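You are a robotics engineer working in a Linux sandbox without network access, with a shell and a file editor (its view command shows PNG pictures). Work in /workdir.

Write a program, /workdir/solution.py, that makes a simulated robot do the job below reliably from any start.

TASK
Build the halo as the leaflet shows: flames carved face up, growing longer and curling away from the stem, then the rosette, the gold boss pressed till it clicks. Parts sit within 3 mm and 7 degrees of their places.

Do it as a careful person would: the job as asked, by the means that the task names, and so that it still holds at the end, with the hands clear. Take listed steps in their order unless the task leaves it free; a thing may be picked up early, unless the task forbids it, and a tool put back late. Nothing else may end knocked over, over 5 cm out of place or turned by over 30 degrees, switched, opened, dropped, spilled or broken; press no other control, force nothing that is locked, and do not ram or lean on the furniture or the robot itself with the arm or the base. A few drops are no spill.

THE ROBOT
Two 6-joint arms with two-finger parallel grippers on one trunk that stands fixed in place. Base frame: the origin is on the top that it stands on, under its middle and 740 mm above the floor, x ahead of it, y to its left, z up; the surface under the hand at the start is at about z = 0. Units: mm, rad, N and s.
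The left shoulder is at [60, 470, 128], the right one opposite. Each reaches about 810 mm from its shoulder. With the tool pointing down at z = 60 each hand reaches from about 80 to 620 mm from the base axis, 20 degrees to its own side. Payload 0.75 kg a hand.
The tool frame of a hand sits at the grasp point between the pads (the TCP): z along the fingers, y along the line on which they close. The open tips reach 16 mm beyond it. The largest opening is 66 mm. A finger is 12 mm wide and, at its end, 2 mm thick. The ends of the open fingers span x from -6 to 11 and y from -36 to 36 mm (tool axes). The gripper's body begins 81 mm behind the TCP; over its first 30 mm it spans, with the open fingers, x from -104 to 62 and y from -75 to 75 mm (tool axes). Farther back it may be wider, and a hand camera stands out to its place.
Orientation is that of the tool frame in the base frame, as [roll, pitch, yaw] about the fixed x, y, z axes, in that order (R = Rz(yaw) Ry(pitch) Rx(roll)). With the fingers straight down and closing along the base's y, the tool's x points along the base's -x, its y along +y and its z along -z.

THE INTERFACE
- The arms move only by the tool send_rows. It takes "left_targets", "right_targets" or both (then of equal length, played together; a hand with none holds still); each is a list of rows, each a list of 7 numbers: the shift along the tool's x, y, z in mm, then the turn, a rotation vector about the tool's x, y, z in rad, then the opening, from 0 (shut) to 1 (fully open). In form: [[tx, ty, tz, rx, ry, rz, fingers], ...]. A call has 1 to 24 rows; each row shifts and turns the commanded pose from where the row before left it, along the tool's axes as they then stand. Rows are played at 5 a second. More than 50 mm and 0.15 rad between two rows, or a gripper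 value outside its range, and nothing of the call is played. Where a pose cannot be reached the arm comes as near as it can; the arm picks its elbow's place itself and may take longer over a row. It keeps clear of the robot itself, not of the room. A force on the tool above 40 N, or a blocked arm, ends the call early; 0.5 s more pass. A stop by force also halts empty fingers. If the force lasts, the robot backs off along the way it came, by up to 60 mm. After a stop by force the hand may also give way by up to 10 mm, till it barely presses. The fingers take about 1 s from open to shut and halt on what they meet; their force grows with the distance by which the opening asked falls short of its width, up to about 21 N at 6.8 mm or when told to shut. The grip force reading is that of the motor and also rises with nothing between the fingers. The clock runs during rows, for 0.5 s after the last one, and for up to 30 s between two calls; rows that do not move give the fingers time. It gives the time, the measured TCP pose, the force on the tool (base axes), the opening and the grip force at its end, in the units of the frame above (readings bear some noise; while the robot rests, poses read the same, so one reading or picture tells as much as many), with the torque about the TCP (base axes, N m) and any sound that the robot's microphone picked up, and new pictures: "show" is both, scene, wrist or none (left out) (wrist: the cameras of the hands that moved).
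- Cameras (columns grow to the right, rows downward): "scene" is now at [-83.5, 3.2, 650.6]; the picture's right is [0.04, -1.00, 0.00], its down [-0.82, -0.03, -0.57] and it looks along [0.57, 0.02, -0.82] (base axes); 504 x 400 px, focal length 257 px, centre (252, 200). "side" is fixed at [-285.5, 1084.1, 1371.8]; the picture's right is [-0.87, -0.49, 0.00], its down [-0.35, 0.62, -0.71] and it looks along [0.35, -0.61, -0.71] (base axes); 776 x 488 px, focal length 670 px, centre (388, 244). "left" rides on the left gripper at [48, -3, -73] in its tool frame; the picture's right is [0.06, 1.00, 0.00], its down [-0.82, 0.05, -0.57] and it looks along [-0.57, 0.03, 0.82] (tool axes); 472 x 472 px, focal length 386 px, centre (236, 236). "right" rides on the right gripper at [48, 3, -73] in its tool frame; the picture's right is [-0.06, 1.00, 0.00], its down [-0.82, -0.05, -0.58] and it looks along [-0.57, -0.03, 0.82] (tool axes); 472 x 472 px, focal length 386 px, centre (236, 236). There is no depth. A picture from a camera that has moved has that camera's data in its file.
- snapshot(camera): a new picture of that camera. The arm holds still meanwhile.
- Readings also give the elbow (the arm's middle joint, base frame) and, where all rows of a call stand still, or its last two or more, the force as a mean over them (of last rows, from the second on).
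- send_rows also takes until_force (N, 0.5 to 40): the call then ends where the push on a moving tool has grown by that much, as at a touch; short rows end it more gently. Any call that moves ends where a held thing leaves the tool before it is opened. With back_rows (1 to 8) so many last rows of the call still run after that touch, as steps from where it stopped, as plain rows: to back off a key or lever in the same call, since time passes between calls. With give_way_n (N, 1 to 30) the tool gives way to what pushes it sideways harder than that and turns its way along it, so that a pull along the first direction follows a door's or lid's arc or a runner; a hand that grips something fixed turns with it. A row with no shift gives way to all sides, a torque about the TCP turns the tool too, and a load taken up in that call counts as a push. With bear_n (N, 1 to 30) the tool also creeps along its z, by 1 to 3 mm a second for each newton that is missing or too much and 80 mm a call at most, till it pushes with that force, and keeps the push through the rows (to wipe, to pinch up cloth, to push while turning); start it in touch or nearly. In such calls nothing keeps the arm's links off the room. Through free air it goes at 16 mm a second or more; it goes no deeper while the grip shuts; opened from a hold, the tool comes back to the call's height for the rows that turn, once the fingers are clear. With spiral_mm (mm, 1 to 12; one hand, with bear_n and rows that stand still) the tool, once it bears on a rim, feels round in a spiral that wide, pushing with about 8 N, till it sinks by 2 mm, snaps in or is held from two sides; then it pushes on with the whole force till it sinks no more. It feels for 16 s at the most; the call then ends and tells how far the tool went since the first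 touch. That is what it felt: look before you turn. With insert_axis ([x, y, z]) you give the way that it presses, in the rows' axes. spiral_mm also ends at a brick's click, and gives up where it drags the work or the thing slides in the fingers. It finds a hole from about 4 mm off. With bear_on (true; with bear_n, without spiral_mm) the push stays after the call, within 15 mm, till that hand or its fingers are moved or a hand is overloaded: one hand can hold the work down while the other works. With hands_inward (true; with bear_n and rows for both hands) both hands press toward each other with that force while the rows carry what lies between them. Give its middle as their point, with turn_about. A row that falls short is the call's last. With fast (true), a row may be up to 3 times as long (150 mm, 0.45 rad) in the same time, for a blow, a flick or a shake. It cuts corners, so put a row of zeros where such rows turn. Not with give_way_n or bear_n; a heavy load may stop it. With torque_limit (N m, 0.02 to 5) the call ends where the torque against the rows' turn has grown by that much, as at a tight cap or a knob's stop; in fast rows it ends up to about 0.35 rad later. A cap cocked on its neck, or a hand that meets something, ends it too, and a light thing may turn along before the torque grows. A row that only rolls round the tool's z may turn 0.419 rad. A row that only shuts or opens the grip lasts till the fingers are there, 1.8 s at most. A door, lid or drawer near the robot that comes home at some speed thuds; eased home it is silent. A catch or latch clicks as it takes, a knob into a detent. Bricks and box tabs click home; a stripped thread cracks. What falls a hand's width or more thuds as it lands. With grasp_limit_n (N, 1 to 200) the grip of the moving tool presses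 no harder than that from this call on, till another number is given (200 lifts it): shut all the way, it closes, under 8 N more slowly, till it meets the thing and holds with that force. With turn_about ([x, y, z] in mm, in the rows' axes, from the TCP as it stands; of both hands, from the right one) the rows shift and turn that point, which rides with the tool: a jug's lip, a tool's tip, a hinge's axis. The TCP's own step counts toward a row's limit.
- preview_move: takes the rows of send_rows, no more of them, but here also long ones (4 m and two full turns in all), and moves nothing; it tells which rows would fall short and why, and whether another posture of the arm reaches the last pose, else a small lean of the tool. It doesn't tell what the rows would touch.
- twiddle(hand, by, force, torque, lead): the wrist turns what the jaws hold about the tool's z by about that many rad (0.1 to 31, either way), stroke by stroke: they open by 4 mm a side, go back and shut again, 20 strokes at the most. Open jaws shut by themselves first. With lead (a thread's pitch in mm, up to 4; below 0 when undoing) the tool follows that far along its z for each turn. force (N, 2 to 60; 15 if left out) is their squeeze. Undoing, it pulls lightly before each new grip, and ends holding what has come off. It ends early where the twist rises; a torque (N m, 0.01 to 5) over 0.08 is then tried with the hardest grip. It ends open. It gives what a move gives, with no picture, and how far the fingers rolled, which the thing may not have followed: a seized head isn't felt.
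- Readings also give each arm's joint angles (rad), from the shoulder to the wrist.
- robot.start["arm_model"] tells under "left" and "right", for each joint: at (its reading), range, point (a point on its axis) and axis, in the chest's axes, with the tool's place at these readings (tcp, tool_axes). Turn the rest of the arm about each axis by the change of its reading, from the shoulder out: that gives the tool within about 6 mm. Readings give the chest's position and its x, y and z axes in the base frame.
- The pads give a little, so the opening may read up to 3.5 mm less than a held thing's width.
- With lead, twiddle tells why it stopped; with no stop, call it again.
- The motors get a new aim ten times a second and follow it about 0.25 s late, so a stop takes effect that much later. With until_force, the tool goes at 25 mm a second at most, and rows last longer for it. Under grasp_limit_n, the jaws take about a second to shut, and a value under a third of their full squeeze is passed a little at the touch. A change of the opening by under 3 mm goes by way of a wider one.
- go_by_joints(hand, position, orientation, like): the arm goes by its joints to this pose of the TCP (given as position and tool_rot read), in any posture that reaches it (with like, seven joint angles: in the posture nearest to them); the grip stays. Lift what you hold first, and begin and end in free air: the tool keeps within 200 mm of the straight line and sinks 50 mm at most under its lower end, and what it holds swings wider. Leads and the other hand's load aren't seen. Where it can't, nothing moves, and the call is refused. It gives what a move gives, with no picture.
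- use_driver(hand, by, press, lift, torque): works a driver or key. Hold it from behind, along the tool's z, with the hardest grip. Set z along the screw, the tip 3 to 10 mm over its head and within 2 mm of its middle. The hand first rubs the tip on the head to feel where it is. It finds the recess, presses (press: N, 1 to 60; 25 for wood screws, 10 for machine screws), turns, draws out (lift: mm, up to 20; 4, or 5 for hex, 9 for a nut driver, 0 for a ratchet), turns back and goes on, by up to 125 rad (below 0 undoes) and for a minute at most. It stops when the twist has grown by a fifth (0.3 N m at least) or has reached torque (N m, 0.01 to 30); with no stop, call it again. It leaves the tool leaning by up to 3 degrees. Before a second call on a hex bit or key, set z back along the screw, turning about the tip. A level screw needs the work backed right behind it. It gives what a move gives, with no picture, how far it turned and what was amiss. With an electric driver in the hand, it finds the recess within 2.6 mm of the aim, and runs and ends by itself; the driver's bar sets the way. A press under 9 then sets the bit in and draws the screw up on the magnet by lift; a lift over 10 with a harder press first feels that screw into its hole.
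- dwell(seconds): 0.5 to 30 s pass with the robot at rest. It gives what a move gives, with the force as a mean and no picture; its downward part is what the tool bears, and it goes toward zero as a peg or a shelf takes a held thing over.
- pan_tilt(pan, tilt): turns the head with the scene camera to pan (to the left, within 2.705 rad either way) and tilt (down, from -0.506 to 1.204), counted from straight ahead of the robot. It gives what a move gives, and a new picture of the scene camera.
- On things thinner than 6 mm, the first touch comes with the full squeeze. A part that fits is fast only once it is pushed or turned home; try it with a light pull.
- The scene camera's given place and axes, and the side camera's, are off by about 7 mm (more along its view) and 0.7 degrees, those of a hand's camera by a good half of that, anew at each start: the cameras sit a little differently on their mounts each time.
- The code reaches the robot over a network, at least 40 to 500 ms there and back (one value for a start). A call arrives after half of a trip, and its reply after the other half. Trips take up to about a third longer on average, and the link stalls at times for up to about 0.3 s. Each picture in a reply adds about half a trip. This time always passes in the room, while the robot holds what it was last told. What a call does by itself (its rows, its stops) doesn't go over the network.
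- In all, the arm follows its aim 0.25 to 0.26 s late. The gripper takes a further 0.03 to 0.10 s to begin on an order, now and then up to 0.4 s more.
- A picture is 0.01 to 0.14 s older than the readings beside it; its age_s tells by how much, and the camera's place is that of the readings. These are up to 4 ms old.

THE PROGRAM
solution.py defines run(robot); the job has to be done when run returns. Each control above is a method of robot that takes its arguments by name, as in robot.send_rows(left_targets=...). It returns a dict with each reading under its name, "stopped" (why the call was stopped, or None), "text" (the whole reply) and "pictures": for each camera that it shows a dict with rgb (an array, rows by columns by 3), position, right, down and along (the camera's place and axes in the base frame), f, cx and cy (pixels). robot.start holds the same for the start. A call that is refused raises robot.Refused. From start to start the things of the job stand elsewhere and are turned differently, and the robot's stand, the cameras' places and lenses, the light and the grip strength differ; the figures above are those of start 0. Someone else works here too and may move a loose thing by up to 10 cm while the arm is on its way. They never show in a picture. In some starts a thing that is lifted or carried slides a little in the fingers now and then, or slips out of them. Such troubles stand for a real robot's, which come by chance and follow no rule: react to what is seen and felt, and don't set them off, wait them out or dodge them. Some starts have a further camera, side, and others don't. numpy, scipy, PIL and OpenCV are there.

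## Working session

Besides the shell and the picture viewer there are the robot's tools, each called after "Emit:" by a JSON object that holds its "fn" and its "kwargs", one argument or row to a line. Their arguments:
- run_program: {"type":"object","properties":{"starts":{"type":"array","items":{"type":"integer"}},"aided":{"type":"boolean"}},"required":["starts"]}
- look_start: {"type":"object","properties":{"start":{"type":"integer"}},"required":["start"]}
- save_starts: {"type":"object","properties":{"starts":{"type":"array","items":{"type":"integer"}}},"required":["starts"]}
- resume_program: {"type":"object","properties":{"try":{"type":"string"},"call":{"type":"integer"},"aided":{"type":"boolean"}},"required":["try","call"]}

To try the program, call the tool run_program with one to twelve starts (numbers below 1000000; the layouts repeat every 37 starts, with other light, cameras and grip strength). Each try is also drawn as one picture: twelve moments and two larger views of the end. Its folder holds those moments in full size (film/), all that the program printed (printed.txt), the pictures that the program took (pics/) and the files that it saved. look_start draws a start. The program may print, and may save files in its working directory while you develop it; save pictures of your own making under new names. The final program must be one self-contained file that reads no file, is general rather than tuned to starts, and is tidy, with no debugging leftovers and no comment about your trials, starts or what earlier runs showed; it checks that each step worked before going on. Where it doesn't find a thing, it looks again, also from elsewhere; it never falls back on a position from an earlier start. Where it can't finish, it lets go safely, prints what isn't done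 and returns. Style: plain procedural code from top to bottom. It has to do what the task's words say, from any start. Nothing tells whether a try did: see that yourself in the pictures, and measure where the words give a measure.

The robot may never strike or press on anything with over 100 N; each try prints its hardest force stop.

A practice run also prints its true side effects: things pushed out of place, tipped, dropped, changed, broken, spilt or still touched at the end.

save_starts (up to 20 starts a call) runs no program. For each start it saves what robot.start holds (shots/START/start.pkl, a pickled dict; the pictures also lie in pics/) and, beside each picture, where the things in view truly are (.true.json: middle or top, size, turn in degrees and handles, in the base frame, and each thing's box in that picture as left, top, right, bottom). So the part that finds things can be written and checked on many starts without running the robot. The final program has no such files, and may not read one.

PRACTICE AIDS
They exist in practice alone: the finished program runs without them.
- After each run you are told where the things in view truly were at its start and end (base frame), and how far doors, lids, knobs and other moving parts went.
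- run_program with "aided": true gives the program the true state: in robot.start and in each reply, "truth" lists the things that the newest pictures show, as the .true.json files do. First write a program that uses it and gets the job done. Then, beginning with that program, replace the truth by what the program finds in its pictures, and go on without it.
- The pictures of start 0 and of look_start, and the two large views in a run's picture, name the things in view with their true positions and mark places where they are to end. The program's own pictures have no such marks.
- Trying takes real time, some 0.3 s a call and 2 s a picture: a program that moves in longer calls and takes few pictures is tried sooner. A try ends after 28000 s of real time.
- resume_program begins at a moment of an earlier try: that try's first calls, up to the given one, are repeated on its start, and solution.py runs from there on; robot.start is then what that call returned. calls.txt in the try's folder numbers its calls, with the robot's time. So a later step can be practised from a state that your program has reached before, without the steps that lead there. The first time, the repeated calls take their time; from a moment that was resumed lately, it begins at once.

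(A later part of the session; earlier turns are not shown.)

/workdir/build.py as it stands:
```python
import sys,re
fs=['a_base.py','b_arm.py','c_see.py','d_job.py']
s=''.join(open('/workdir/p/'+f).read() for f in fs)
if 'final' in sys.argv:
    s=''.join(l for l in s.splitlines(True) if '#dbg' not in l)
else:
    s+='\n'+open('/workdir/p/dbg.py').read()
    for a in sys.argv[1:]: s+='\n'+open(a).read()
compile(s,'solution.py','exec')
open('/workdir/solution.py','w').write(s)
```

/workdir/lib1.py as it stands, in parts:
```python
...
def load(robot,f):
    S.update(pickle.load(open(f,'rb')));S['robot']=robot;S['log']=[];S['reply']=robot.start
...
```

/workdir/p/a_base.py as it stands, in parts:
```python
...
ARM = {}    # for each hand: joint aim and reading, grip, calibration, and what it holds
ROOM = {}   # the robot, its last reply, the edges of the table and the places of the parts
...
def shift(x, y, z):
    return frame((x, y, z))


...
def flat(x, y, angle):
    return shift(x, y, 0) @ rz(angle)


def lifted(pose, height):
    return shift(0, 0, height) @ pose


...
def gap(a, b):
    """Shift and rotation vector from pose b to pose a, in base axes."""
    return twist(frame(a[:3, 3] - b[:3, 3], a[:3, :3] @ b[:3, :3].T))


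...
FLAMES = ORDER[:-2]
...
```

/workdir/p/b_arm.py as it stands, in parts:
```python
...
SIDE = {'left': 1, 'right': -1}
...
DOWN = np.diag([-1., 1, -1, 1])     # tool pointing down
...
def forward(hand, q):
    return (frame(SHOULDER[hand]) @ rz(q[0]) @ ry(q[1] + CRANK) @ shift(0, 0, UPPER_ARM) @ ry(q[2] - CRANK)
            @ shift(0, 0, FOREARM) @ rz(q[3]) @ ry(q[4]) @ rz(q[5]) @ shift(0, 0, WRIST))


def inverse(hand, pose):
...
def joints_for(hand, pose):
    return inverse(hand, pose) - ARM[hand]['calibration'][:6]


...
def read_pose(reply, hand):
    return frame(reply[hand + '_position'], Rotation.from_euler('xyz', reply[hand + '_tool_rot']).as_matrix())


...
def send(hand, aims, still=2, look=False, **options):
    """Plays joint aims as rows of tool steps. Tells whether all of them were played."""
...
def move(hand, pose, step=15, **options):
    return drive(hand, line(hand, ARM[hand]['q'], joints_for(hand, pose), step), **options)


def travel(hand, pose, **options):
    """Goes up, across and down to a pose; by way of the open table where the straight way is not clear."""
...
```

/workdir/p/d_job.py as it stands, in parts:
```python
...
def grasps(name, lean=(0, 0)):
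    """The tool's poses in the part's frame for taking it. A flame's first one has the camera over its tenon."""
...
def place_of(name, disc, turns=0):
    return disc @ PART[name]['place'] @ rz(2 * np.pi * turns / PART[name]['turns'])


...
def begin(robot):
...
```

```bash
cd /workdir && cat runs/015_start24/log.txt | cut -c1-220 | head -70; ls; sed -n 1,80p lib1.py | head -5
```

```text
## 101 right [[  1.   18.8  -7.2   0.4   1.    2.1]
 [ 11.3   6.8 -12.    3.6   8.3   4.8]]
102 r t542 [272.1  27.   62.2] F [-7.0, -14.9, -2.1] op 65.8    
    miss [0.7 0.9 -0.3 | -0.2 0.1 0.3] dq [ -0.3   9.4 -16.1  -0.6  10.5  -6.3] lead [ 3.3  5.1 -1.9  1.5 -7.4 12.4] run [  980  1275 -1119   -16   163   672]
## 102 crown flame [ 1.2  0.7  0.9 -0.1  1.4  0.9]
103 r t544 [272.2  25.9  38.4] F [2.1, 5.6, 3.3] op 65.8    
    miss [0.8 -0.1 -2.1 | -0.6 0.2 0.2] dq [ -0.9  12.5 -15.7  -1.4  13.4  -4.5] lead [  3.9  -1.4  15.4   2.3 -11.1  12. ] run [  0   4  63   0 -72   5]
104 r t547 [271.3  24.5  22.3] F [0.8, 2.6, 3.7] op 65.8    
    miss [-0.1 -1.5 -1.2 | -0.9 0.2 0.1] dq [ -0.1   9.2 -12.8  -2.2  18.9  -1.3] lead [  3.2   2.1  16.2   5.1 -20.2   9.3] run [  0   2  45   0 -58   4]
105 r t551 [270.8  23.9  20.9] F [0.8, 0.1, 2.3] op 65.8    
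    miss [-0.6 -2.2 -2.6 | -1.0 0.3 0.1] dq [ 0.2  9.8 -9.2 -2.1 17.5 -0.8] lead [  2.8   1.4  12.5   4.9 -18.8   8.8] run [0 0 0 0 0 0]
106 r t555 [244.5  65.5  63.2] F [-5.5, -20.3, -2.5] op 65.8    
    miss [0.6 1.4 0.7 | -0.0 0.0 0.1] dq [ -0.2  11.9 -24.8   0.1  13.7  -1.7] lead [  3.3  -0.9  10.5   3.2 -13.8   1.5] run [  74  140 -344    1  216 -553]
## 106 left long flame [ 1.3  0.9  0.7 -0.1  1.6  0.3]
107 r t557 [243.3  63.9  41.3] F [7.9, 24.6, 0.1] op 65.8    
    miss [-0.6 -0.3 0.8 | -0.1 0.0 0.3] dq [ 0.7 -1.3 -0.1  0.3  2.9 -4.6] lead [  2.4 -26.7   7.1   2.9  -7.8  12.1] run [  0  -8  91   0 -83   1]
108 r t559 [243.3  63.8  23.1] F [0.4, 2.0, 2.8] op 65.8    
    miss [-0.5 -0.3 -0.4 | -0.4 0.1 0.2] dq [  0.8   7.2 -12.2  -0.   12.8  -3.4] lead [  2.3   0.1  19.3   3.3 -18.6  11. ] run [  0   9  40   0 -52   4]
109 r t564 [243.1  63.5  21.8] F [0.4, -0.3, 2.7] op 65.8    
    miss [-0.8 -0.6 -1.7 | -0.5 0.2 0.2] dq [ 0.7  8.3 -9.9  0.6 11.3 -3.4] lead [  2.4  -0.9  16.9   2.7 -17.1  11. ] run [0 0 0 0 0 0]
110 r t569 [267.2 -18.4  63.5] F [5.6, 13.1, -1.1] op 65.8    
    miss [-4.8 2.6 1.0 | 0.2 -0.1 0.7] dq [10.9 -2.2  0.4  0.2 -1.3 -1.9] lead [ -2.9 -21.3  10.2   3.1  -8.1   9.9] run [-114 -348  607    0 -280 1145]
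## 110 right long flame [ 1.2  0.6  1.3 -0.1  1.3  1.4]
111 r t570 [270.  -20.   40.4] F [0.8, 2.5, 4.4] op 65.8    
    miss [-2.0 0.9 -0.1 | 0.2 -0.1 0.4] dq [ 4.3 -2.1  4.   0.3 -5.  -2.5] lead [ 0.5  9.3  6.5  3.  -4.  10.4] run [-10  24  37   0 -58   1]
112 r t573 [269.2 -21.5  23.3] F [0.3, 0.5, 4.5] op 65.8    
    miss [-2.8 -0.6 -0.2 | 0.0 -0.1 0.2] dq [ 5.  -6.2 11.8 -0.9 -6.6  1. ] lead [-1.8 14.  -2.5  4.2 -0.9  7.6] run [ -3  22  20   0 -39   2]
113 r t578 [269.3 -22.   22. ] F [-0.4, -0.3, 2.7] op 65.8    
    miss [-2.7 -1.1 -1.5 | -0.1 0.1 0.2] dq [ 3.6 -3.6 11.8  0.8 -6.  -0.9] lead [-0.4 11.4 -2.5  2.5 -1.5  9.5] run [0 0 0 0 0 0]
114 r t583 [198.3  79.1  62.3] F [-4.5, -20.5, -2.7] op 65.8    
115 r t584 [198.3  79.2  62.3] F [-4.5, -19.1, -2.5] op 65.8    
    miss [0.1 -0.3 -0.2 | 0.0 -0.1 0.1] dq [ 0.1 -3.1  6.7 -0.9 -4.2 -2.2] lead [  2.4  10.8 -17.5   4.1   0.5   2.5] run [  198   345  -690     0   386 -1680]
## 115 left medium flame [ 1.4  0.9  0.7 -0.1  1.6 -0.2]
116 r t586 [197.7  77.7  39.3] F [-0.2, -1.5, 3.7] op 65.8    
    miss [-0.6 -1.9 -1.2 | -0.5 0.1 0.2] dq [ 0.6 -0.5  5.3 -1.1  3.7 -3.4] lead [ 1.9  8.5  0.5  4.4 -9.2 11.3] run [  0   4  62   0 -67   1]
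117 r t588 [198.1  79.   23.2] F [0.5, 3.4, 3.9] op 65.8    
    miss [-0.2 -0.6 -0.3 | -0.3 -0.0 -0.0] dq [ 0.6  2.4 -3.6 -1.4  5.7  1.1] lead [  1.9   6.2   7.8   4.6 -12.3   7.4] run [  0   8  36   0 -53   3]
118 r t593 [197.6  78.1  21.8] F [0.4, 0.5, 3.1] op 65.8    
    miss [-0.7 -1.4 -1.7 | -0.4 -0.0 -0.0] dq [ 1.3  0.2  5.2 -1.9  1.   2.2] lead [ 1.2  8.3 -1.   5.1 -7.6  6.4] run [0 0 0 0 0 0]
119 r t598 [242.  -56.4  64.6] F [4.8, 13.7, -1.9] op 65.8    
120 r t600 [242.  -59.6  63.8] F [5.8, 12.1, -0.4] op 65.8    
    miss [-2.5 0.9 1.3 | 0.4 -0.1 0.3] dq [ 5.  -7.1  6.6  2.2 -6.8 -1.7] lead [ -1.5 -12.7  -1.4   1.   -0.9  10.3] run [-185 -515  885    1 -386 2325]
## 120 right medium flame [ 1.2  0.4  1.6 -0.   1.2  2.1]
121 r t602 [243.  -59.5  40.4] F [0.4, 1.8, 4.7] op 65.8    
    miss [-1.5 0.9 -0.1 | 0.1 -0.1 0.2] dq [ 3.9 -0.8  1.5  0.1 -3.1  0.8] lead [-2.3 12.1  1.7  1.4 -3.2  7.6] run [ -4  35  27  -1 -55   1]
122 r t605 [242.8 -59.9  23.9] F [1.1, 1.9, 3.4] op 65.8    
    miss [-1.7 0.6 0.4 | 0.2 -0.1 0.2] dq [ 3.8 -3.8  5.   0.3 -5.4  0.9] lead [-2.2 15.3 -2.2  1.3  0.1  0.1] run [ -3  25  20   0 -43   0]
123 r t609 [242.8 -60.8  22.9] F [1.0, 0.4, 3.8] op 65.8    
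    miss [-1.7 -0.3 -0.6 | 0.1 -0.1 0.2] dq [ 3.5 -2.9  7.1 -0.6 -5.8  1. ] lead [-1.8 14.3 -4.3  2.2  0.4 -0.1] run [0 0 0 0 0 0]
124 r t615 [171.8  34.9  61.7] F [-2.4, -12.4, -0.2] op 65.8    
125 r t618 [154.1  64.9  62.3] F [-2.5, -17.6, -2.7] op 65.8    
    miss [1.8 -0.2 -0.2 | -0.1 -0.2 -0.0] dq [-1.6  0.7 -0.6 -4.4  0.1 -0.8] lead [  4.2   9.2 -12.2   5.9  -2.5   1.8] run [  259   366  -687     0   375 -2878]
## 125 left short flame [ 1.4  0.8  0.9 -0.1  1.4 -0.8]
126 r t620 [152.9  64.2  39.1] F [0.3, -0.7, 3.1] op 65.8    
    miss [0.6 -0.9 -1.4 | -0.3 -0.1 0.2] dq [ 0.   1.7  1.5 -3.4  1.  -2.8] lead [ 3.   8.  -0.2  6.5 -4.8 11.9] run [  1  13  49   4 -62   0]
127 r t622 [152.9  64.5  23.7] F [0.7, 1.3, 4.6] op 65.8    
    miss [0.6 -0.6 0.2 | -0.1 -0.2 0.2] dq [ 0.2 -1.   1.1 -3.9  1.3 -2.2] lead [ 2.8 10.2 -0.2  6.9 -5.4 11.2] run [  0  12  29   3 -46   2]
128 r t627 [152.6  63.9  22.4] F [0.8, 0.0, 3.8] op 65.8    
    miss [0.3 -1.2 -1.1 | -0.3 -0.2 0.2] dq [ 0.6  0.   3.9 -3.9  0.3 -1.6] lead [ 2.4  9.2 -3.1  7.  -4.4 10.7] run [0 0 0 0 0 0]
129 r t632 [177.8 -28.6  63.3] F [3.2, 14.0, -1.8] op 65.8    
130 r t637 [198.3 -76.6  64.1] F [2.0, 6.0, -3.2] op 65.8    
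    miss [-0.7 -0.3 1.6 | 0.3 -0.2 0.0] dq [ 2.5 -7.2  5.2 -2.6 -3.7  2.8] lead [-0.8 -7.7 -4.7  5.4 -0.3  6.3] run [-176 -491  777    3 -318 3595]
## 130 right short flame [ 1.3  0.3  1.7 -0.1  1.1  2.8]
131 r t638 [199.8 -75.8  40.4] F [0.4, 1.4, 3.3] op 65.8    
    miss [0.8 0.5 -0.1 | 0.1 -0.1 0.1] dq [-0.9  1.2 -1.4 -1.  -1.6 -2.4] lead [ 1.5 12.   0.4  4.4 -1.8  3.7] run [ -2  38  28   2 -61  -2]
132 r t641 [199.5 -76.1  23.3] F [1.7, 0.9, 4.2] op 65.8    
    miss [0.5 0.2 -0.2 | -0.0 -0.2 -0.2] dq [ 0.4  1.  -0.6 -3.1 -0.9  6.2] lead [ 3.1 11.8 -0.   6.3 -1.9  1.3] run [  0  25  23   0 -47   1]
133 r t646 [199.1 -76.8  22.3] F [0.2, -0.2, 4.4] op 65.8    
    miss [0.1 -0.5 -1.2 | -0.1 -0.0 -0.2] dq [ 0.1  1.3  2.7 -1.4 -2.9  5.1] lead [ 3.5 11.4 -3.3  4.6  0.1  2.4] run [0 0 0 0 0 0]
134 r t651 [153.1 -23.1  62.5] F [-2.4, -11.9, -0.6] op 65.8    
ba_disc.py
ba_fl.py
build.py
cal24_left.pkl
cal24_right.pkl
disc.pkl
e1.py
exp1.py
exp2.py
exp3.py
exp4.py
exp5.py
exp6.py
exp7.py
exp8.py
exp9.py
fits24.pkl
fl_init.py
flames.pkl
geo.py
kin0.py
lib0.py
lib1.py
ml.py
mm.py
mont.py
orth.pkl
p
pics
plot.py
r1.py
r2.py
r3.py
runs
shots
solution.py
start0
t1.py
t10.py
t2.py
t3.py
t4.py
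t5.py
t6.py
t7.py
t8.py
t9.py
test1.py
test2.py
tp.py
truths.py
tv.py
v
vis0.py
import numpy as np, cv2, pickle, os
from scipy.optimize import least_squares
from scipy.spatial.transform import Rotation
np.set_printoptions(precision=2,suppress=True,linewidth=170)
HANDS=('left','right')
```

```bash
cd /workdir && ls runs/015_start24 | head -20; head -c 1500 runs/015_start24/calls.txt; grep -l "preview\|go_by_joints" *.py; grep -n "go_by_joints\|preview" exp*.py lib1.py | head; grep -h -i "preview\|go_by" runs/*/printed.txt | head
```

```text
calls.txt
film
film.png
log.txt
pics
printed.txt
slack.txt
solution.py
1 2.4 s send_rows
2 4.7 s send_rows
3 5.9 s pan_tilt
4 11.2 s send_rows
5 16.8 s send_rows
6 22.6 s send_rows
7 29.3 s send_rows
8 31.9 s send_rows
9 38.4 s send_rows
10 45.5 s send_rows
11 49.2 s send_rows
12 54.1 s send_rows
13 60.7 s send_rows
14 67.2 s send_rows
15 75.1 s send_rows
16 77.5 s send_rows
17 85.0 s send_rows
18 92.1 s send_rows
19 93.1 s pan_tilt
20 96.2 s send_rows
21 100.2 s send_rows
22 104.2 s send_rows
23 108.5 s send_rows
24 112.7 s send_rows
25 116.4 s send_rows
26 120.3 s send_rows
27 123.5 s send_rows
28 126.6 s send_rows
29 130.8 s send_rows
30 137.6 s send_rows
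31 138.7 s pan_tilt
32 144.8 s send_rows
33 147.7 s send_rows
34 149.6 s send_rows
35 151.9 s send_rows
36 154.3 s send_rows
37 158.6 s send_rows
38 159.6 s pan_tilt
39 165.7 s send_rows
40 172.9 s send_rows
41 180.5 s send_rows
42 188.8 s send_rows
43 191.1 s send_rows
44 199.2 s send_rows
45 207.4 s send_rows
46 212.3 s send_rows
47 219.1 s send_rows
48 226.8 s send_rows
49 235.5 s send_rows
50 238.0 s send_rows
51 246.7 s send_rows
52 255.5 s send_rows
53 259.4 s send_rows
54 260.5 s pan_tilt
55 266.6 s send_rows
56 269.2 s send_rows
57 271.3 s send_rows
58 273.9 s send_rows
59 275.9 s send_rows
60 278.6 s send_rows
61 282.9 s send_rows
62 284.1 s pan_tilt
63 289.4 s send_rows
64 298.1 s send_rows
65 306.9 s send_rows
66 318.6 s send_rows
67 321.3 s send_rows
68 330.2 s send_rows
69 340.0 s send_rows
70 343.8 s send_rows
71 349.4 s send_rows
72 357.9 s send_rows
73 368.3 s send_rows
74 37exp8.py
exp9.py
exp8.py:6:        return robot.preview_move(right_targets=[[float(x) for x in np.r_[D[:3,3],rotvec(D),1]]])
exp9.py:3:    r=S['robot'].preview_move(**{h+'_targets':[[float(x) for x in np.r_[D[:3,3],rotvec(D),56/66]]]})
```

```bash
cd /workdir && cat > e2.py <<'EOF'
def rec(hand,tag,end):
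    A=ARM[hand];r=ROOM['reply']
    REC.append(dict(hand=hand,tag=tag,q=A['q'].copy(),aim=A['aim'].copy(),end=end,F=r[hand+'_wrist_force'],T=r[hand+'_torque'],j=r[hand+'_joint angles'],t=r['time']))
    pickle.dump(REC,open('rec.pkl','wb'))
REC=[]
def run(robot):
    begin(robot)
    ROOM['foot']=(ROOM['foot'][0],ROOM['foot'][1]*0+600)
    D=flat(200,0,np.pi/10)
    for hand in ('right','left'):
        print(robot.preview_move(**{hand+'_targets':[[0,0,0,0,0,0,1]]}))
        print(robot.preview_move(**{hand+'_targets':[[0,0,900,0,0,0,1]]}))
        P=shift(250,430*SIDE[hand],230)@DOWN
        r=robot.go_by_joints(hand=hand,position=P[:3,3].tolist(),orientation=Rotation.from_matrix(P[:3,:3]).as_euler('xyz').tolist())
        print(r['text'])
        ROOM['reply']=r;ARM[hand].update(aim=inverse(hand,P),q=inverse(hand,read_pose(r,hand)),parked=True)
        rec(hand,'reset',ARM[hand]['aim'])
    for hand in ('right','left'):
        for name in FLAMES:
            G=lifted(place_of(name,D)@grasps(name)[0],40)
            for tag,h,step in (('travel',60,0),('down',38,10),('hover',21,3)):
                if step: move(hand,lifted(G,h),step,learn=False)
                else: travel(hand,lifted(G,h),learn=False)
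                rec(hand,tag,joints_for(hand,lifted(G,h)))
            send(hand,[],still=10);rec(hand,'rest',joints_for(hand,lifted(G,h)))
            move(hand,lifted(G,40),5,learn=False);rec(hand,'up',joints_for(hand,lifted(G,40)))
EOF
python3 build.py e2.py
```

```text
(no output)
```

Emit:
{"fn": "run_program", "kwargs": {
  "starts": [24,5]
}}

```text
start 24: the program ran to its end; ended at 277 s after 105 calls; force stops 0; side effects: none; picture: runs/016_start24/film.png
truly, at the start (base frame, mm): halo disc middle [230.0, -18.0, 19.0], turned -52.0 degrees; crown flame middle [264.0, -248.0, 8.0], turned -145.0 degrees; left long flame middle [179.0, 311.0, 8.0], turned -88.0 degrees; right long flame middle [434.0, -301.0, 8.0], turned -78.0 degrees; left medium flame middle [370.0, 272.0, 8.0], turned -138.0 degrees; right medium flame middle [183.0, 173.0, 8.0], turned -24.0 degrees; left short flame middle [338.0, -360.0, 8.0], turned 126.0 degrees; right short flame middle [278.0, 296.0, 8.0], turned -149.0 degrees; left tiny flame middle [401.0, 91.0, 8.0], turned 60.0 degrees; right tiny flame middle [453.0, -149.0, 8.0], turned 11.0 degrees; lotus rosette middle [432.0, -51.0, 7.0], turned 134.0 degrees; gold boss middle [302.0, 144.0, 9.0], turned -9.0 degrees; lantern roof middle [365.0, 545.0, 32.0], turned -90.0 degrees; bud finial middle [240.0, 450.0, 21.0], turned -90.0 degrees; battery candle middle [240.0, 650.0, 31.0], turned -90.0 degrees; lantern leaflet middle [618.0, 790.0, 133.0], turned -90.0 degrees
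truly, at the end (base frame, mm): halo disc middle [230.0, -18.0, 19.0], turned -52.0 degrees; crown flame middle [264.0, -248.0, 8.0], turned -145.0 degrees; left long flame middle [179.0, 311.0, 8.0], turned -88.0 degrees; right long flame middle [434.0, -301.0, 8.0], turned -78.0 degrees; left medium flame middle [370.0, 272.0, 8.0], turned -138.0 degrees; right medium flame middle [183.0, 173.0, 8.0], turned -24.0 degrees; left short flame middle [338.0, -360.0, 8.0], turned 126.0 degrees; right short flame middle [278.0, 296.0, 8.0], turned -149.0 degrees; left tiny flame middle [401.0, 91.0, 8.0], turned 60.0 degrees; right tiny flame middle [453.0, -149.0, 8.0], turned 11.0 degrees; lotus rosette middle [432.0, -51.0, 7.0], turned 134.0 degrees; gold boss middle [302.0, 144.0, 9.0], turned -9.0 degrees
{'stopped': None, 'text': 'every row is in reach', 'every row is in reach': '', 'pictures': {}}
{'stopped': None, 'text': 'right hand would fall short: row 1 (row 1: joint 2 at its end (1 is at the shoulder); short by 268.0 mm and 0.0 rad; no clear posture reaches the last pose from here)', 'right hand would fall short': 'row 1 (row 1: joint 2 at its end (1 is at the shoulder); short by 268.0 mm and 0.0 rad; no clear posture reaches the last pose from here)', 'pictures': {}}
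time: 1.9
left_position: [395.2, 470.7, 202.9]
left_tool_rot: [-3.14, -0.014, -3.142]
left_wrist_force: [2.9, -0.8, 1.8]
left_torque: [-0.02, 0.15, 0.01]
left_opening: 66.0
left_grip_force: 0.0
left_joint angles: [-0.003, -0.066, 0.0, 1.733, 0.002, 1.489, -0.003]
left_elbow: [99.1, 469.8, 432.3]
right_position: [250.7, -430.5, 228.5]
right_tool_rot: [-3.138, -0.014, 3.141]
right_wrist_force: [6.4, 2.1, 3.7]
right_torque: [-0.17, 0.2, -0.05]
right_opening: 65.8
right_grip_force: 0.0
right_joint angles: [0.206, -0.536, 0.0, 2.068, 0.0, 1.625, 0.206]
right_elbow: [-39.3, -490.6, 417.0]
chest position: [-0.1, -0.2, 127.9]
chest axes: [[1.0, 0.0, 0.0], [0.0, 1.0, 0.0], [0.0, 0.0, 1.0]]
head pan, tilt: [-0.07, 1.122]
{'stopped': None, 'text': 'every row is in reach', 'every row is in reach': '', 'pictures': {}}
{'stopped': None, 'text': 'left hand would fall short: row 1 (row 1: joint 2 at its end (1 is at the shoulder); short by 371.0 mm and 0.0 rad; no clear posture reaches the last pose from here)', 'left hand would fall short': 'row 1 (row 1: joint 2 at its end (1 is at the shoulder); short by 371.0 mm and 0.0 rad; no clear posture reaches the last pose from here)', 'pictures': {}}
time: 3.5
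left_position: [252.6, 430.1, 228.0]
left_tool_rot: [-3.142, -0.007, -3.142]
left_wrist_force: [6.4, -0.3, 4.2]
left_torque: [-0.11, -0.17, -0.03]
left_opening: 66.0
left_grip_force: 0.1
left_joint angles: [0.202, -0.536, 0.0, 2.068, 0.002, 1.616, 0.202]
left_elbow: [-42.4, 488.7, 418.7]
right_position: [250.4, -430.4, 228.0]
right_tool_rot: [-3.138, -0.016, 3.141]
right_wrist_force: [5.3, 1.5, 4.1]
right_torque: [-0.13, 0.18, -0.01]
right_opening: 65.8
right_grip_force: 0.0
right_joint angles: [0.206, -0.536, 0.0, 2.07, 0.0, 1.625, 0.206]
right_elbow: [-39.3, -490.6, 417.0]
chest position: [-0.1, -0.2, 127.9]
chest axes: [[1.0, 0.0001, 0.0], [-0.0001, 1.0, 0.0], [0.0, 0.0, 1.0]]
head pan, tilt: [-0.07, 1.122]

start 5: the program ran to its end; ended at 272 s after 105 calls; force stops 0; side effects: none; picture: runs/016_start5/film.png
truly, at the start (base frame, mm): halo disc middle [319.0, -10.0, 19.0], turned -90.0 degrees; crown flame middle [443.0, -141.0, 8.0], turned -166.0 degrees; left long flame middle [389.0, 144.0, 8.0], turned -36.0 degrees; right long flame middle [263.0, -394.0, 8.0], turned 9.0 degrees; left medium flame middle [467.0, 277.0, 8.0], turned 147.0 degrees; right medium flame middle [336.0, -132.0, 8.0], turned -78.0 degrees; left short flame middle [408.0, -227.0, 8.0], turned -90.0 degrees; right short flame middle [256.0, 113.0, 8.0], turned 105.0 degrees; left tiny flame middle [344.0, 350.0, 8.0], turned -119.0 degrees; right tiny flame middle [160.0, -104.0, 8.0], turned 22.0 degrees; lotus rosette middle [328.0, -233.0, 7.0], turned -62.0 degrees; lantern roof middle [365.0, 545.0, 32.0], turned -90.0 degrees; bud finial middle [240.0, 450.0, 21.0], turned -90.0 degrees; battery candle middle [240.0, 650.0, 31.0], turned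 -90.0 degrees; lantern base middle [335.0, 790.0, 20.0], turned -90.0 degrees; lantern leaflet middle [618.0, 790.0, 133.0], turned -90.0 degrees
truly, at the end (base frame, mm): halo disc middle [414.0, 3.0, 19.0], turned -91.0 degrees; crown flame middle [443.0, -141.0, 8.0], turned -166.0 degrees; left long flame middle [389.0, 144.0, 8.0], turned -36.0 degrees; right long flame middle [263.0, -394.0, 8.0], turned 9.0 degrees; left medium flame middle [467.0, 277.0, 8.0], turned 147.0 degrees; right medium flame middle [336.0, -132.0, 8.0], turned -78.0 degrees; left short flame middle [408.0, -227.0, 8.0], turned -90.0 degrees; left tiny flame middle [344.0, 350.0, 8.0], turned -119.0 degrees; right tiny flame middle [160.0, -104.0, 8.0], turned 22.0 degrees; lotus rosette middle [328.0, -233.0, 7.0], turned -62.0 degrees
{'stopped': None, 'text': 'every row is in reach', 'every row is in reach': '', 'pictures': {}}
{'stopped': None, 'text': 'right hand would fall short: row 1 (row 1: joint 2 at its end (1 is at the shoulder); short by 313.0 mm and 0.0 rad; no clear posture reaches the last pose from here)', 'right hand would fall short': 'row 1 (row 1: joint 2 at its end (1 is at the shoulder); short by 313.0 mm and 0.0 rad; no clear posture reaches the last pose from here)', 'pictures': {}}
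time: 1.5
left_position: [395.9, 469.4, 255.0]
left_tool_rot: [3.138, -0.014, -3.141]
left_wrist_force: [3.4, -0.1, 1.9]
left_torque: [0.11, 0.15, 0.01]
left_opening: 66.1
left_grip_force: 0.0
left_joint angles: [0.003, -0.065, 0.0, 1.559, -0.003, 1.663, 0.002]
left_elbow: [100.7, 470.1, 428.8]
right_position: [250.8, -428.9, 228.0]
right_tool_rot: [-3.14, -0.016, -3.138]
right_wrist_force: [5.6, 2.1, 4.2]
right_torque: [-0.01, 0.23, -0.02]
right_opening: 66.1
right_grip_force: 0.0
right_joint angles: [0.209, -0.534, 0.0, 2.066, 0.002, 1.625, 0.206]
right_elbow: [-40.3, -492.7, 413.4]
chest position: [0.1, -0.1, 128.1]
chest axes: [[1.0, 0.0, 0.0], [0.0, 1.0, 0.0], [0.0, 0.0, 1.0]]
head pan, tilt: [-0.11, 0.888]
{'stopped': None, 'text': 'every row is in reach', 'every row is in reach': '', 'pictures': {}}
{'stopped': None, 'text': 'left hand would fall short: row 1 (row 1: joint 2 at its end (1 is at the shoulder); short by 318.0 mm and 0.0 rad; no clear posture reaches the last pose from here)', 'left hand would fall short': 'row 1 (row 1: joint 2 at its end (1 is at the shoulder); short by 318.0 mm and 0.0 rad; no clear posture reaches the last pose from here)', 'pictures': {}}
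time: 3.1
left_position: [250.7, 430.9, 228.1]
left_tool_rot: [3.136, -0.011, 3.142]
left_wrist_force: [5.2, -0.4, 5.5]
left_torque: [0.1, 0.26, -0.03]
left_opening: 66.1
left_grip_force: 0.0
left_joint angles: [0.204, -0.539, 0.0, 2.07, -0.003, 1.621, 0.204]
left_elbow: [-41.0, 490.7, 415.8]
right_position: [250.6, -429.3, 227.6]
right_tool_rot: [-3.14, -0.017, -3.138]
right_wrist_force: [5.2, 3.3, 4.1]
right_torque: [-0.01, 0.23, -0.01]
right_opening: 66.1
right_grip_force: 0.0
right_joint angles: [0.209, -0.534, 0.0, 2.07, 0.002, 1.623, 0.206]
right_elbow: [-40.3, -492.7, 413.4]
chest position: [0.1, -0.1, 128.1]
chest axes: [[1.0, 0.0, 0.0], [0.0, 1.0, 0.0], [0.0, 0.0, 1.0]]
head pan, tilt: [-0.11, 0.888]
```

```bash
cd /workdir && cat > an1.py <<'EOF'
from tv import *
def jac(hand,q):
    T=forward(hand,q);return np.array([gap(forward(hand,q+d),T) for d in np.eye(6)*1e-5]).T/1e-5
np.set_printoptions(precision=2,suppress=True,linewidth=200)
for st in (24,5):
    R=pickle.load(open(f'runs/016_start{st}/rec.pkl','rb'))
    for hand in SIDE:
        rr=[r for r in R if r['hand']==hand]
        L=np.array([r['aim']-r['q'] for r in rr])*1000
        tau=np.array([-(jac(hand,r['q']).T@np.r_[np.array(r['F'])/1000,r['T']]) for r in rr])
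        print(st,hand)
        for j in range(6):
            A=np.c_[tau[:,j],np.ones(len(rr))];c=np.linalg.lstsq(A,L[:,j],rcond=None)[0];print('  j',j,c,(L[:,j]-A@c).std().round(2),L[:,j].std().round(2))
        if st==24 and hand=='right':
            for r,l,t in zip(rr,L,tau): print(r['tag'].ljust(7),'q',r['q'],'lead',l.round(1),'tau',t,'dq',(1000*(r['q']-r['end'])).round(1))
EOF
python3 an1.py
```

```text
24 left
  j 0 [2.27 1.16] 1.8 1.88
  j 1 [  1.72 -18.46] 13.21 13.58
  j 2 [ 1.94 -6.35] 5.97 8.07
  j 3 [ 6.31 -1.66] 2.42 2.52
  j 4 [-0.35 -1.31] 4.3 4.37
  j 5 [29.36  0.76] 4.2 4.26
24 right
  j 0 [2.05 0.55] 2.45 2.5
  j 1 [  1.86 -18.73] 12.73 13.11
  j 2 [ 1.63 -2.32] 7.95 9.04
  j 3 [11.61  0.7 ] 2.61 2.99
  j 4 [ 0.07 -4.73] 5.38 5.38
  j 5 [18.95  1.54] 3.79 3.84
reset   q [ 0.2  -0.54  2.07 -0.    1.62  0.21] lead [  2.6 -11.6   2.5   0.7  -5.3   2. ] tau [-0.1  -0.18  2.13 -0.02  1.1  -0.05] dq [-2.6 11.6 -2.5 -0.7  5.3 -2. ]
travel  q [1.15 0.7  0.88 0.   1.57 0.84] lead [  4.6   1.6 -27.7  -3.    7.7   8.1] tau [ 0.03 -1.74 -4.31 -0.07 -3.27  0.  ] dq [-2.6 -5.8 21.7  0.1 -5.7 -4.1]
down    q [ 1.16  0.72  0.93 -0.    1.51  0.84] lead [ 2.5 -9.5  3.4 -0.9 -6.7  5.1] tau [ 0.09  1.74  0.92 -0.07 -0.16  0.01] dq [-0.8  5.4  3.6 -2.   0.7 -1.1]
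hover   q [1.16 0.73 0.97 0.   1.45 0.84] lead [  2.2 -11.2   6.    0.9  -4.    4.8] tau [-0.01  1.7   1.15  0.11  0.08 -0.  ] dq [-0.4  7.   1.   1.3 -2.  -1. ]
rest    q [1.16 0.73 0.97 0.   1.45 0.84] lead [  1.6 -11.4   3.7   2.2  -2.9   4.1] tau [-0.23  1.45  0.87  0.05 -0.05  0.03] dq [ 0.2  7.2  3.3  0.  -3.1 -0.3]
up      q [1.16 0.71 0.93 0.   1.51 0.85] lead [  0.8 -33.6 -20.3  -0.2   6.8   1.5] tau [ 0.19 -2.21 -0.19  0.12  1.14  0.03] dq [ 1.   1.3 14.3  2.4 -4.8  2.3]
travel  q [ 1.23  0.9   0.52 -0.    1.73  0.29] lead [  1.8  -4.9 -19.4   0.3   5.1  -3.8] tau [ 0.11 -2.17 -4.31 -0.06 -4.23 -0.01] dq [-0.6 -0.1 13.4 -2.8 -3.1 -1.2]
down    q [ 1.23  0.87  0.64 -0.    1.64  0.29] lead [  1.7 -35.2  -6.6   5.2  -0.    6.5] tau [0.27 1.56 4.68 0.24 4.58 0.01] dq [-0.5  0.4 13.6 -2.4 -6.  -2.7]
hover   q [ 1.23  0.86  0.7  -0.    1.57  0.29] lead [  1.3 -31.1  -2.7   6.   -0.3   4.7] tau [ 0.43  1.68  4.1   0.19  3.6  -0.02] dq [-0.1 -3.   9.7 -3.4 -5.7 -1.2]
rest    q [ 1.23  0.86  0.71 -0.    1.57  0.29] lead [  1.  -30.   -4.1   6.   -0.    4.4] tau [0.54 1.24 3.63 0.32 3.34 0.04] dq [ 0.2 -4.1 11.1 -3.4 -6.  -0.9]
up      q [ 1.23  0.87  0.63 -0.    1.65  0.29] lead [  0.7  -6.8 -15.2   2.9   2.5   5.5] tau [ 0.   -2.37 -4.51  0.02 -3.91  0.02] dq [ 0.6  1.9  9.2 -0.6 -0.5 -1.6]
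travel  q [1.11 0.52 1.2  0.   1.43 1.43] lead [ -0.5 -36.9   3.8   1.8  -6.1   3.5] tau [-0.23  0.81  4.52 -0.21  3.23 -0.02] dq [-2.8  6.7  3.2  0.5  0.8  0.5]
down    q [1.11 0.54 1.24 0.   1.38 1.43] lead [  4.3 -14.   16.4   1.  -17.9   1.4] tau [0.1  2.   1.38 0.18 0.01 0.04] dq [-2.6 10.4 -9.4  1.3 11.9  2.6]
hover   q [1.12 0.55 1.28 0.   1.32 1.43] lead [  2.9  -9.    5.   -2.9 -10.7   0.5] tau [ 0.52  1.58  0.78  0.05 -0.28 -0.03] dq [-1.4  6.1  2.   0.2  4.7 -5. ]
rest    q [1.12 0.55 1.29 0.   1.32 1.43] lead [  2.2  -9.3   3.7  -2.8 -10.1  -0.2] tau [ 0.06  1.    0.22 -0.07 -0.45 -0.02] dq [-0.7  6.4  3.3  0.   4.1 -4.3]
up      q [1.12 0.53 1.25 0.   1.37 1.43] lead [  1.8 -36.7 -13.6  -2.8   2.3   7.9] tau [-0.17 -2.87 -1.28  0.02  0.52 -0.02] dq [-0.3  6.4  7.6  0.  -0.3 -3.9]
travel  q [ 1.32  0.93  0.45 -0.    1.77 -0.25] lead [  0.4 -20.8  12.8   1.9 -12.3  -3.2] tau [ 0.58 -1.63 -3.45  0.09 -3.72  0.02] dq [  0.9  15.7 -18.8  -4.6  14.3  -1.8]
down    q [ 1.32  0.89  0.61 -0.    1.65 -0.25] lead [ -3.3 -41.    2.2   3.3  -4.2   3.7] tau [-0.51  2.39  5.45 -0.17  5.17  0.01] dq [-0.6  6.1  4.8 -0.7 -1.8 -0.5]
hover   q [ 1.32  0.88  0.67  0.    1.59 -0.25] lead [ -1.8 -38.3   4.7  -1.1  -8.5   2.1] tau [ 0.03  1.54  4.08 -0.07  3.77 -0.02] dq [-2.2  3.4  2.3  3.7  2.5  1.1]
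rest    q [ 1.32  0.88  0.68  0.    1.59 -0.25] lead [ -1.4 -35.1   0.3  -1.5  -5.4   2.5] tau [-0.04  0.9   3.38 -0.11  3.33 -0.04] dq [-2.5  0.2  6.7  4.2 -0.6  0.7]
up      q [ 1.32  0.9   0.59  0.    1.67 -0.25] lead [  3.2 -14.9   0.8  -3.5  -7.4   0.7] tau [ 0.54 -2.31 -4.46  0.09 -4.07  0.03] dq [-1.7  9.9 -6.8  0.5  9.4  2.5]
travel  q [ 1.13  0.34  1.49 -0.    1.32  2.07] lead [ -2.8 -31.2  -1.5  -1.5  -0.3  11. ] tau [-0.01  0.02  3.79  0.17  2.65  0.06] dq [-0.6  4.1  8.5 -1.8 -5.3 -7. ]
down    q [ 1.13  0.36  1.53 -0.    1.25  2.08] lead [-1.8 -4.6 -3.1  4.3 -0.9  4.5] tau [0.26 1.54 1.64 0.26 0.3  0.05] dq [-1.6  3.2 10.1 -1.3 -5.1 -1. ]
hover   q [ 1.13  0.38  1.56 -0.    1.21  2.08] lead [ 2.  -5.1  0.7  2.9 -5.9  0.2] tau [0.1  1.24 1.16 0.17 0.07 0.02] dq [-0.6  3.7  6.3 -0.2 -0.1  3.6]
rest    q [1.13 0.38 1.56 0.   1.21 2.08] lead [ 2.8 -6.1 -0.7  1.9 -5.4  1.4] tau [0.08 1.41 1.17 0.14 0.05 0.03] dq [-1.4  4.6  7.7  0.8 -0.6  2.4]
up      q [1.13 0.36 1.53 0.   1.26 2.07] lead [  2.2 -30.8 -17.5  -4.8   3.7  -0.3] tau [ 0.03 -2.92 -1.55 -0.06  0.43  0.  ] dq [-0.8  3.6 11.5  1.8 -1.7 -4.2]
travel  q [ 1.4   0.73  0.82 -0.    1.6  -0.8 ] lead [  4.8  -7.6 -11.4  -0.4  -1.   -5.2] tau [ 0.4  -2.21 -4.73  0.17 -3.58 -0.03] dq [-3.3  3.3  5.4 -2.6  3.   0.2]
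down    q [ 1.4   0.73  0.9   0.    1.52 -0.8 ] lead [  2.9 -33.3   0.6   1.7  -3.6  -0.3] tau [-0.13  1.07  4.2   0.05  3.53 -0.04] dq [-1.2 -0.   6.4  1.1 -2.4 -4.7]
hover   q [ 1.4   0.74  0.94  0.    1.47 -0.8 ] lead [ 2.7 -7.5  1.5 -3.8 -5.5  6. ] tau [-0.32  1.69  1.16 -0.09  0.09 -0.01] dq [-0.9  3.3  5.5  1.  -0.5 -2.5]
rest    q [ 1.4   0.74  0.94  0.    1.47 -0.8 ] lead [ 2.6 -9.8  2.2 -3.8 -6.8  5.9] tau [-0.25  1.65  1.06 -0.07  0.03  0.02] dq [-0.8  5.5  4.8  0.9  0.8 -2.3]
up      q [ 1.4   0.74  0.88 -0.01  1.53 -0.8 ] lead [  1.1 -41.8  -5.8   2.5  -3.6   2. ] tau [-0.14 -0.84  1.26 -0.13  1.82  0.  ] dq [ 0.7  9.1 -0.2 -5.4  5.6  1.5]
travel  q [1.22 0.24 1.64 0.   1.27 2.79] lead [ -4.9 -30.7   5.8   2.6  -2.7   2.9] tau [ 0.11 -0.63  2.89 -0.04  2.47 -0.01] dq [ 1.3  5.7  1.2  0.1 -2.6  1.1]
down    q [1.22 0.26 1.68 0.   1.21 2.79] lead [-1.2 -7.3  6.7  0.4 -9.2 -5.5] tau [ 0.06  0.99  1.19 -0.03  0.14 -0.03] dq [-2.4  6.8  0.3  2.3  3.2  0.5]
hover   q [ 1.22  0.28  1.71 -0.    1.16  2.79] lead [  0.4  -7.1   7.1   0.4 -11.3  -0. ] tau [ 0.4   1.33  1.31  0.04  0.1  -0.09] dq [ 1.1  6.6 -0.1 -2.9  5.3 -4.9]
rest    q [ 1.22  0.28  1.71 -0.    1.16  2.79] lead [  0.6  -7.8   6.6   0.1 -12.3   0.3] tau [-0.27  1.27  0.81 -0.22 -0.2  -0.02] dq [ 0.9  7.3  0.4 -2.7  6.3 -5.2]
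up      q [ 1.22  0.25  1.69 -0.    1.21  2.79] lead [ -2.2 -28.  -15.    3.2   1.4   3.7] tau [-0.06 -2.56 -1.52  0.12  0.36  0.08] dq [-1.8  2.9  9.  -0.8  0.6  0.3]
travel  q [ 1.44  0.53  1.17  0.    1.45 -1.39] lead [  4.8 -10.1  -2.4   0.5  -8.9  -1.7] tau [-0.04 -1.11 -3.61 -0.01 -2.37 -0.02] dq [-2.8  6.5 -3.6  2.5 10.4 -3.3]
down    q [ 1.44  0.54  1.23 -0.    1.38 -1.38] lead [ 1.9 -6.4  5.3 -0.9 -7.5  3.9] tau [ 0.08  1.61  1.53 -0.07  0.33 -0.01] dq [-0.1  2.8  1.7 -1.9  1.5  0.1]
hover   q [ 1.45  0.56  1.26 -0.    1.33 -1.38] lead [-0.8 -8.   7.7  6.8 -9.1 -1.4] tau [0.28 1.48 1.14 0.17 0.07 0.02] dq [ 2.6  5.  -0.7 -3.8  3.1  5.4]
rest    q [ 1.45  0.56  1.26 -0.    1.33 -1.38] lead [-1.1 -7.6  4.2  6.8 -6.1  0.3] tau [0.41 1.73 1.36 0.2  0.15 0.03] dq [ 2.9  4.6  2.8 -3.8  0.1  3.7]
up      q [ 1.44  0.55  1.22 -0.    1.39 -1.38] lead [ -3.2 -38.6  -5.9   3.9  -3.1  -2.3] tau [-0.36 -2.9  -1.35 -0.02  0.48  0.04] dq [-0.2  8.1 -0.1 -1.6  5.1 -2. ]
travel  q [ 1.34  0.23  1.64  0.    1.27 -2.74] lead [ -3.9 -28.1   2.3   0.6  -2.7  -3.6] tau [-0.22 -0.32  2.11 -0.02  1.78 -0.  ] dq [ 0.6  3.1  4.7  1.6 -3.  -1.4]
down    q [ 1.34  0.26  1.68 -0.    1.21 -2.74] lead [ -2.3  -5.9   5.7  -0.7 -11.    4.4] tau [-0.14  2.    1.83  0.02  0.13  0.03] dq [-1.   5.4  1.3 -2.3  5.  -0.7]
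hover   q [ 1.34  0.28  1.71 -0.    1.16 -2.73] lead [  1.7  -4.9   3.3   4.4 -10.7  -4.6] tau [-0.08  1.32  0.63  0.04 -0.37  0.05] dq [ 0.1  4.4  3.7 -1.8  4.7  8.2]
rest    q [ 1.35  0.28  1.71 -0.    1.16 -2.73] lead [  0.7  -5.9   3.    5.9 -11.1  -6.3] tau [ 0.15  1.03  0.29  0.17 -0.42  0.04] dq [ 1.1  5.4  4.  -3.4  5.1  9.9]
up      q [ 1.35  0.26  1.68 -0.    1.22 -2.74] lead [ -5.1 -29.5 -10.1   3.   -5.1  -2.3] tau [ 0.07 -2.18 -0.92 -0.05  0.58 -0.02] dq [ 1.3  4.3  4.1 -0.7  7.1 -2. ]
5 left
  j 0 [2.63 2.  ] 2.01 2.15
  j 1 [  1.5  -20.85] 14.68 14.86
  j 2 [ 2.29 -4.96] 9.23 10.88
  j 3 [ 5.55 -0.97] 2.08 2.25
  j 4 [-1.35 -3.53] 5.68 6.35
  j 5 [39.26  2.3 ] 3.44 3.61
5 right
  j 0 [ 4.15 -0.02] 2.2 2.48
  j 1 [  2.89 -19.61] 13.26 14.17
  j 2 [ 1.82 -3.1 ] 7.07 8.36
  j 3 [ 6.19 -0.19] 2.21 2.34
  j 4 [-0.36 -4.14] 5.14 5.19
  j 5 [56.62 -1.8 ] 4.4 4.64
```

```bash
cd /workdir && cat > an2.py <<'EOF'
import numpy as np,sys,glob
np.set_printoptions(precision=1,suppress=True,linewidth=200)
fs=[f for a in sys.argv[1:] for f in glob.glob(a)]
D=[np.loadtxt(f) for f in fs];run_id=np.concatenate([[i]*len(d) for i,d in enumerate(D)]);D=np.concatenate(D)
side,hold,q,aim,end,run=D[:,0],D[:,1],D[:,2:8],D[:,8:14],D[:,14:20],D[:,20:26]
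L=1000*(aim-q);CR=0.1974
load=6.29*np.sin(q[:,1]+CR)+3.81*np.sin(q[:,1]+q[:,2]);fore=np.sin(q[:,1]+q[:,2]);one=np.ones(len(q))
tp=np.sin(q[:,1]+q[:,2]+q[:,4])
F={0:[one,side],1:[one,load],2:[one,fore],3:[one,np.sin(q[:,5]),np.cos(q[:,5])],4:[one,np.sin(q[:,5]),np.cos(q[:,5]),tp],5:[one]}
for j in range(6):
    for s in (1,-1):
        k=s*run[:,j]>0.012
        if k.sum()<6: continue
        A=np.array(F[j]).T[k];c=np.linalg.lstsq(A,L[k,j],rcond=None)[0];r=L[k,j]-A@c
        print(j,s,k.sum(),c,'res %.1f'%r.std(),'by run/side',np.array([r[(run_id[k]==i)&(side[k]==h)].mean() for i in range(len(fs)) for h in (1,-1)]))
k=(run_id==0)&(side==-1)
for i in np.flatnonzero(k)[:40]: print(L[i],(1000*run[i]).astype(int),q[i]*10,round(load[i],1))
EOF
python3 an2.py 'runs/016_*/slack.txt' 2>/dev/null
```

```text
0 1 14 [ 2.9 -0.3] res 1.3 by run/side [ 0.4 -0.2 -0.4  0.2]
0 -1 22 [-1.8  0.1] res 1.8 by run/side [ 0.2  0.9 -0.2 -0.9]
1 1 48 [ 9.  -2.2] res 4.8 by run/side [-1.5 -0.7  1.5  0.8]
1 -1 50 [-2.7 -4.2] res 3.1 by run/side [-1.1 -0.9  0.6  1.4]
2 1 88 [ 7.6 -5.8] res 5.3 by run/side [ 0.7 -0.2 -1.9  1.4]
2 -1 58 [-29.8  18.7] res 10.0 by run/side [ 1.6  1.2 -3.5  0.6]
4 1 58 [  7.8   2.7  -1.5 564.2] res 5.1 by run/side [-0.7 -0.6  2.1 -0.8]
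4 -1 88 [  2.    0.6  -0.  816. ] res 3.8 by run/side [ 0.  -0.1  1.6 -1.6]
5 1 18 [5.2] res 2.8 by run/side [ 0.8 -0.7  0.1 -0. ]
5 -1 20 [-4.1] res 2.8 by run/side [ 1.9  0.  -2.5  0.6]
[  4.   -5.2 -17.5  -4.2   5.7   4.5] [  946  1244 -1212    -6   203   636] [11.6  7.1  8.7  0.  15.7  8.4] 8.8
[  2.4 -10.7   5.2  -1.4  -8.    2.9] [  1   2  55  -1 -66   0] [11.6  7.2  9.3 -0.  15.1  8.4] 8.8
[ 2.2 -6.4  1.2  1.4 -4.  -3.8] [  0   0  41   0 -52   0] [11.6  7.2  9.7  0.  14.5  8.4] 8.8
[  0.9 -43.3  -8.7  -0.1   0.9  -1.2] [  0 -12 -52   0  56   0] [11.6  7.2  9.2 -0.  15.1  8.5] 8.8
[  1.8 -11.3  -5.4   1.7  -1.4  -9.5] [  72  172 -411    2  223 -558] [12.3  9.   5.1  0.  17.4  2.9] 9.4
[  1.9 -40.5  -0.9  -1.2  -0.1  -1.8] [  0 -29 118   0 -98  -4] [12.3  8.8  6.4 -0.  16.4  2.9] 9.3
[  1.  -41.2   3.1   3.   -7.3   5.5] [  0 -10  58   1 -55   2] [12.3  8.7  7.  -0.  15.8  2.9] 9.3
[ -1.9  -6.  -17.5  -0.    5.5   1.7] [  0   2 -81   0  69   0] [12.3  8.7  6.3  0.  16.5  2.9] 9.3
[ -1.4 -34.7   2.1  -1.9  -2.4   4.3] [-112 -361  567   -2 -214 1139] [11.1  5.2 12.  -0.  14.3 14.3] 7.9
[-1.8 -5.   0.7  5.7 -2.9 -3.8] [  1   9  45   0 -61   0] [11.2  5.3 12.6 -0.  13.6 14.4] 7.9
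[ -5.6  -5.2  -1.1   3.3  -2.1 -11. ] [ -3  12  27   2 -45  -7] [11.2  5.4 12.9 -0.  13.1 14.4] 7.9
[ -5.  -37.6 -10.4   0.3   1.7  -7.3] [ -1 -19 -46   0  57  -5] [11.2  5.3 12.5  0.  13.7 14.3] 7.9
[  4.5 -19.6   9.1  -0.4 -12.5  -1.7] [  201   381  -775    -1   381 -1683] [13.2  9.3  4.6 -0.  17.7 -2.5] 9.4
[  0.3 -38.1  -6.4   1.4  -2.2   4. ] [   2  -43  143    1 -114    3] [13.2  8.9  6.2  0.  16.5 -2.5] 9.4
[ -3.5 -32.9   4.6  -3.7  -7.9   1.7] [ -1  -9  56  -1 -58   0] [13.2  8.8  6.7  0.  15.9 -2.5] 9.3
[ -2.4   1.5 -38.6  -2.5  11.7  -6.9] [  0  10 -82   0  69  -3] [13.2  8.8  6.3 -0.  16.5 -2.5] 9.3
[ -2.9 -29.5  -3.4  -4.   -0.9   2.6] [-183 -543  854    0 -326 2325] [11.3  3.4 14.9  0.  13.2 20.8] 6.9
[ -2.7  -8.3   5.4  -1.  -12.9  -4.8] [  0  18  34  -1 -60   0] [11.3  3.6 15.3 -0.  12.7 20.8] 7.0
[ -1.5  -7.4   4.7  -2.  -11.1  -1.4] [  0  11  28   1 -56   0] [11.3  3.8 15.6  0.  12.2 20.7] 7.0
[  1.7 -35.2  -9.3  -0.2  -1.2  -0.1] [  1 -27 -37  -1  51   1] [11.3  3.6 15.2 -0.  12.7 20.8] 7.0
[  3.2 -11.9  -4.8  -1.2  -5.5  -1.9] [  263   366  -704     1   323 -2880] [14.   7.4  8.2  0.  16.  -8. ] 8.9
[  3.2 -34.9  -1.8  -1.1  -6.2   7.3] [  1  -5  71  -3 -79   2] [14.   7.3  9.  -0.  15.2 -8. ] 8.8
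[  0.8 -10.9  -3.1   4.1  -3.1  -3.4] [  0   4  36   1 -51   2] [14.   7.4  9.4 -0.  14.7 -7.9] 8.9
[  0.7 -42.7  -5.6   2.7  -5.8  -4.7] [  0 -13 -62   0  60  -6] [14.   7.4  8.8  0.  15.3 -8. ] 8.9
[ -3.2 -29.7   3.6  -0.2  -5.7   5.4] [-177 -510  756    0 -261 3593] [12.2  2.3 16.4  0.  12.7 27.9] 6.3
[ -2.5  -8.6   5.7  -1.4 -11.   -3.6] [  0  18  39  -2 -67   0] [12.2  2.6 16.8 -0.  12.1 28. ] 6.3
[  1.2  -4.2   3.4   0.8 -11.   -6.7] [  0  13  28   0 -55  -7] [12.2  2.8 17.2  0.  11.6 27.9] 6.4
[  0.6 -29.1 -15.6  -0.4   5.6   2. ] [ -1 -27 -38   0  53  -2] [12.2  2.5 16.9 -0.  12.1 27.9] 6.3
[ 1.5 -8.5 -8.8 -2.2 -4.7 -6.8] [  226   271  -515     1   232 -4169] [ 14.5   5.3  11.8   0.   14.5 -13.8] 8.0
[ 1.3 -6.7  1.2  0.2 -4.4 -1.1] [  0   8  48  -4 -70  -1] [ 14.5   5.4  12.3  -0.   13.7 -13.9] 8.0
[  1.4  -9.9   7.2  -1.8 -10.3   4.2] [  0  10  28   2 -46   3] [ 14.5   5.6  12.6   0.   13.3 -13.8] 8.0
[  0.7 -43.8  -1.8   0.1  -5.4   6.1] [  0 -24 -37  -4  47   0] [ 14.5   5.5  12.2  -0.   13.9 -13.9] 8.0
[  0.9 -29.9   6.   -2.4  -7.5  -0.7] [ -101  -321   421     2  -115 -1355] [ 13.4   2.4  16.4   0.1  12.7 -27.4] 6.3
[ 1.7 -6.4  3.3  1.1 -7.6 -1.1] [  4  18  42  -4 -68   4] [ 13.4   2.6  16.8  -0.   12.1 -27.4] 6.3
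[-1.9 -6.7 -2.4 -3.5 -1.3 -5. ] [  0  15  25   2 -52  -5] [ 13.5   2.8  17.2   0.1  11.5 -27.4] 6.4
[ -3.5 -33.6  -6.8  -0.8   1.7  -2.5] [ -3 -30 -42  -5  60   0] [ 13.4   2.6  16.8  -0.   12.1 -27.4] 6.3
[  1.3  -8.9 -11.3   0.1   0.8   5.6] [-1136  -811   -70     1   409  2950] [ 2.  -5.5 20.8  0.  16.2  2.1] 1.6
```

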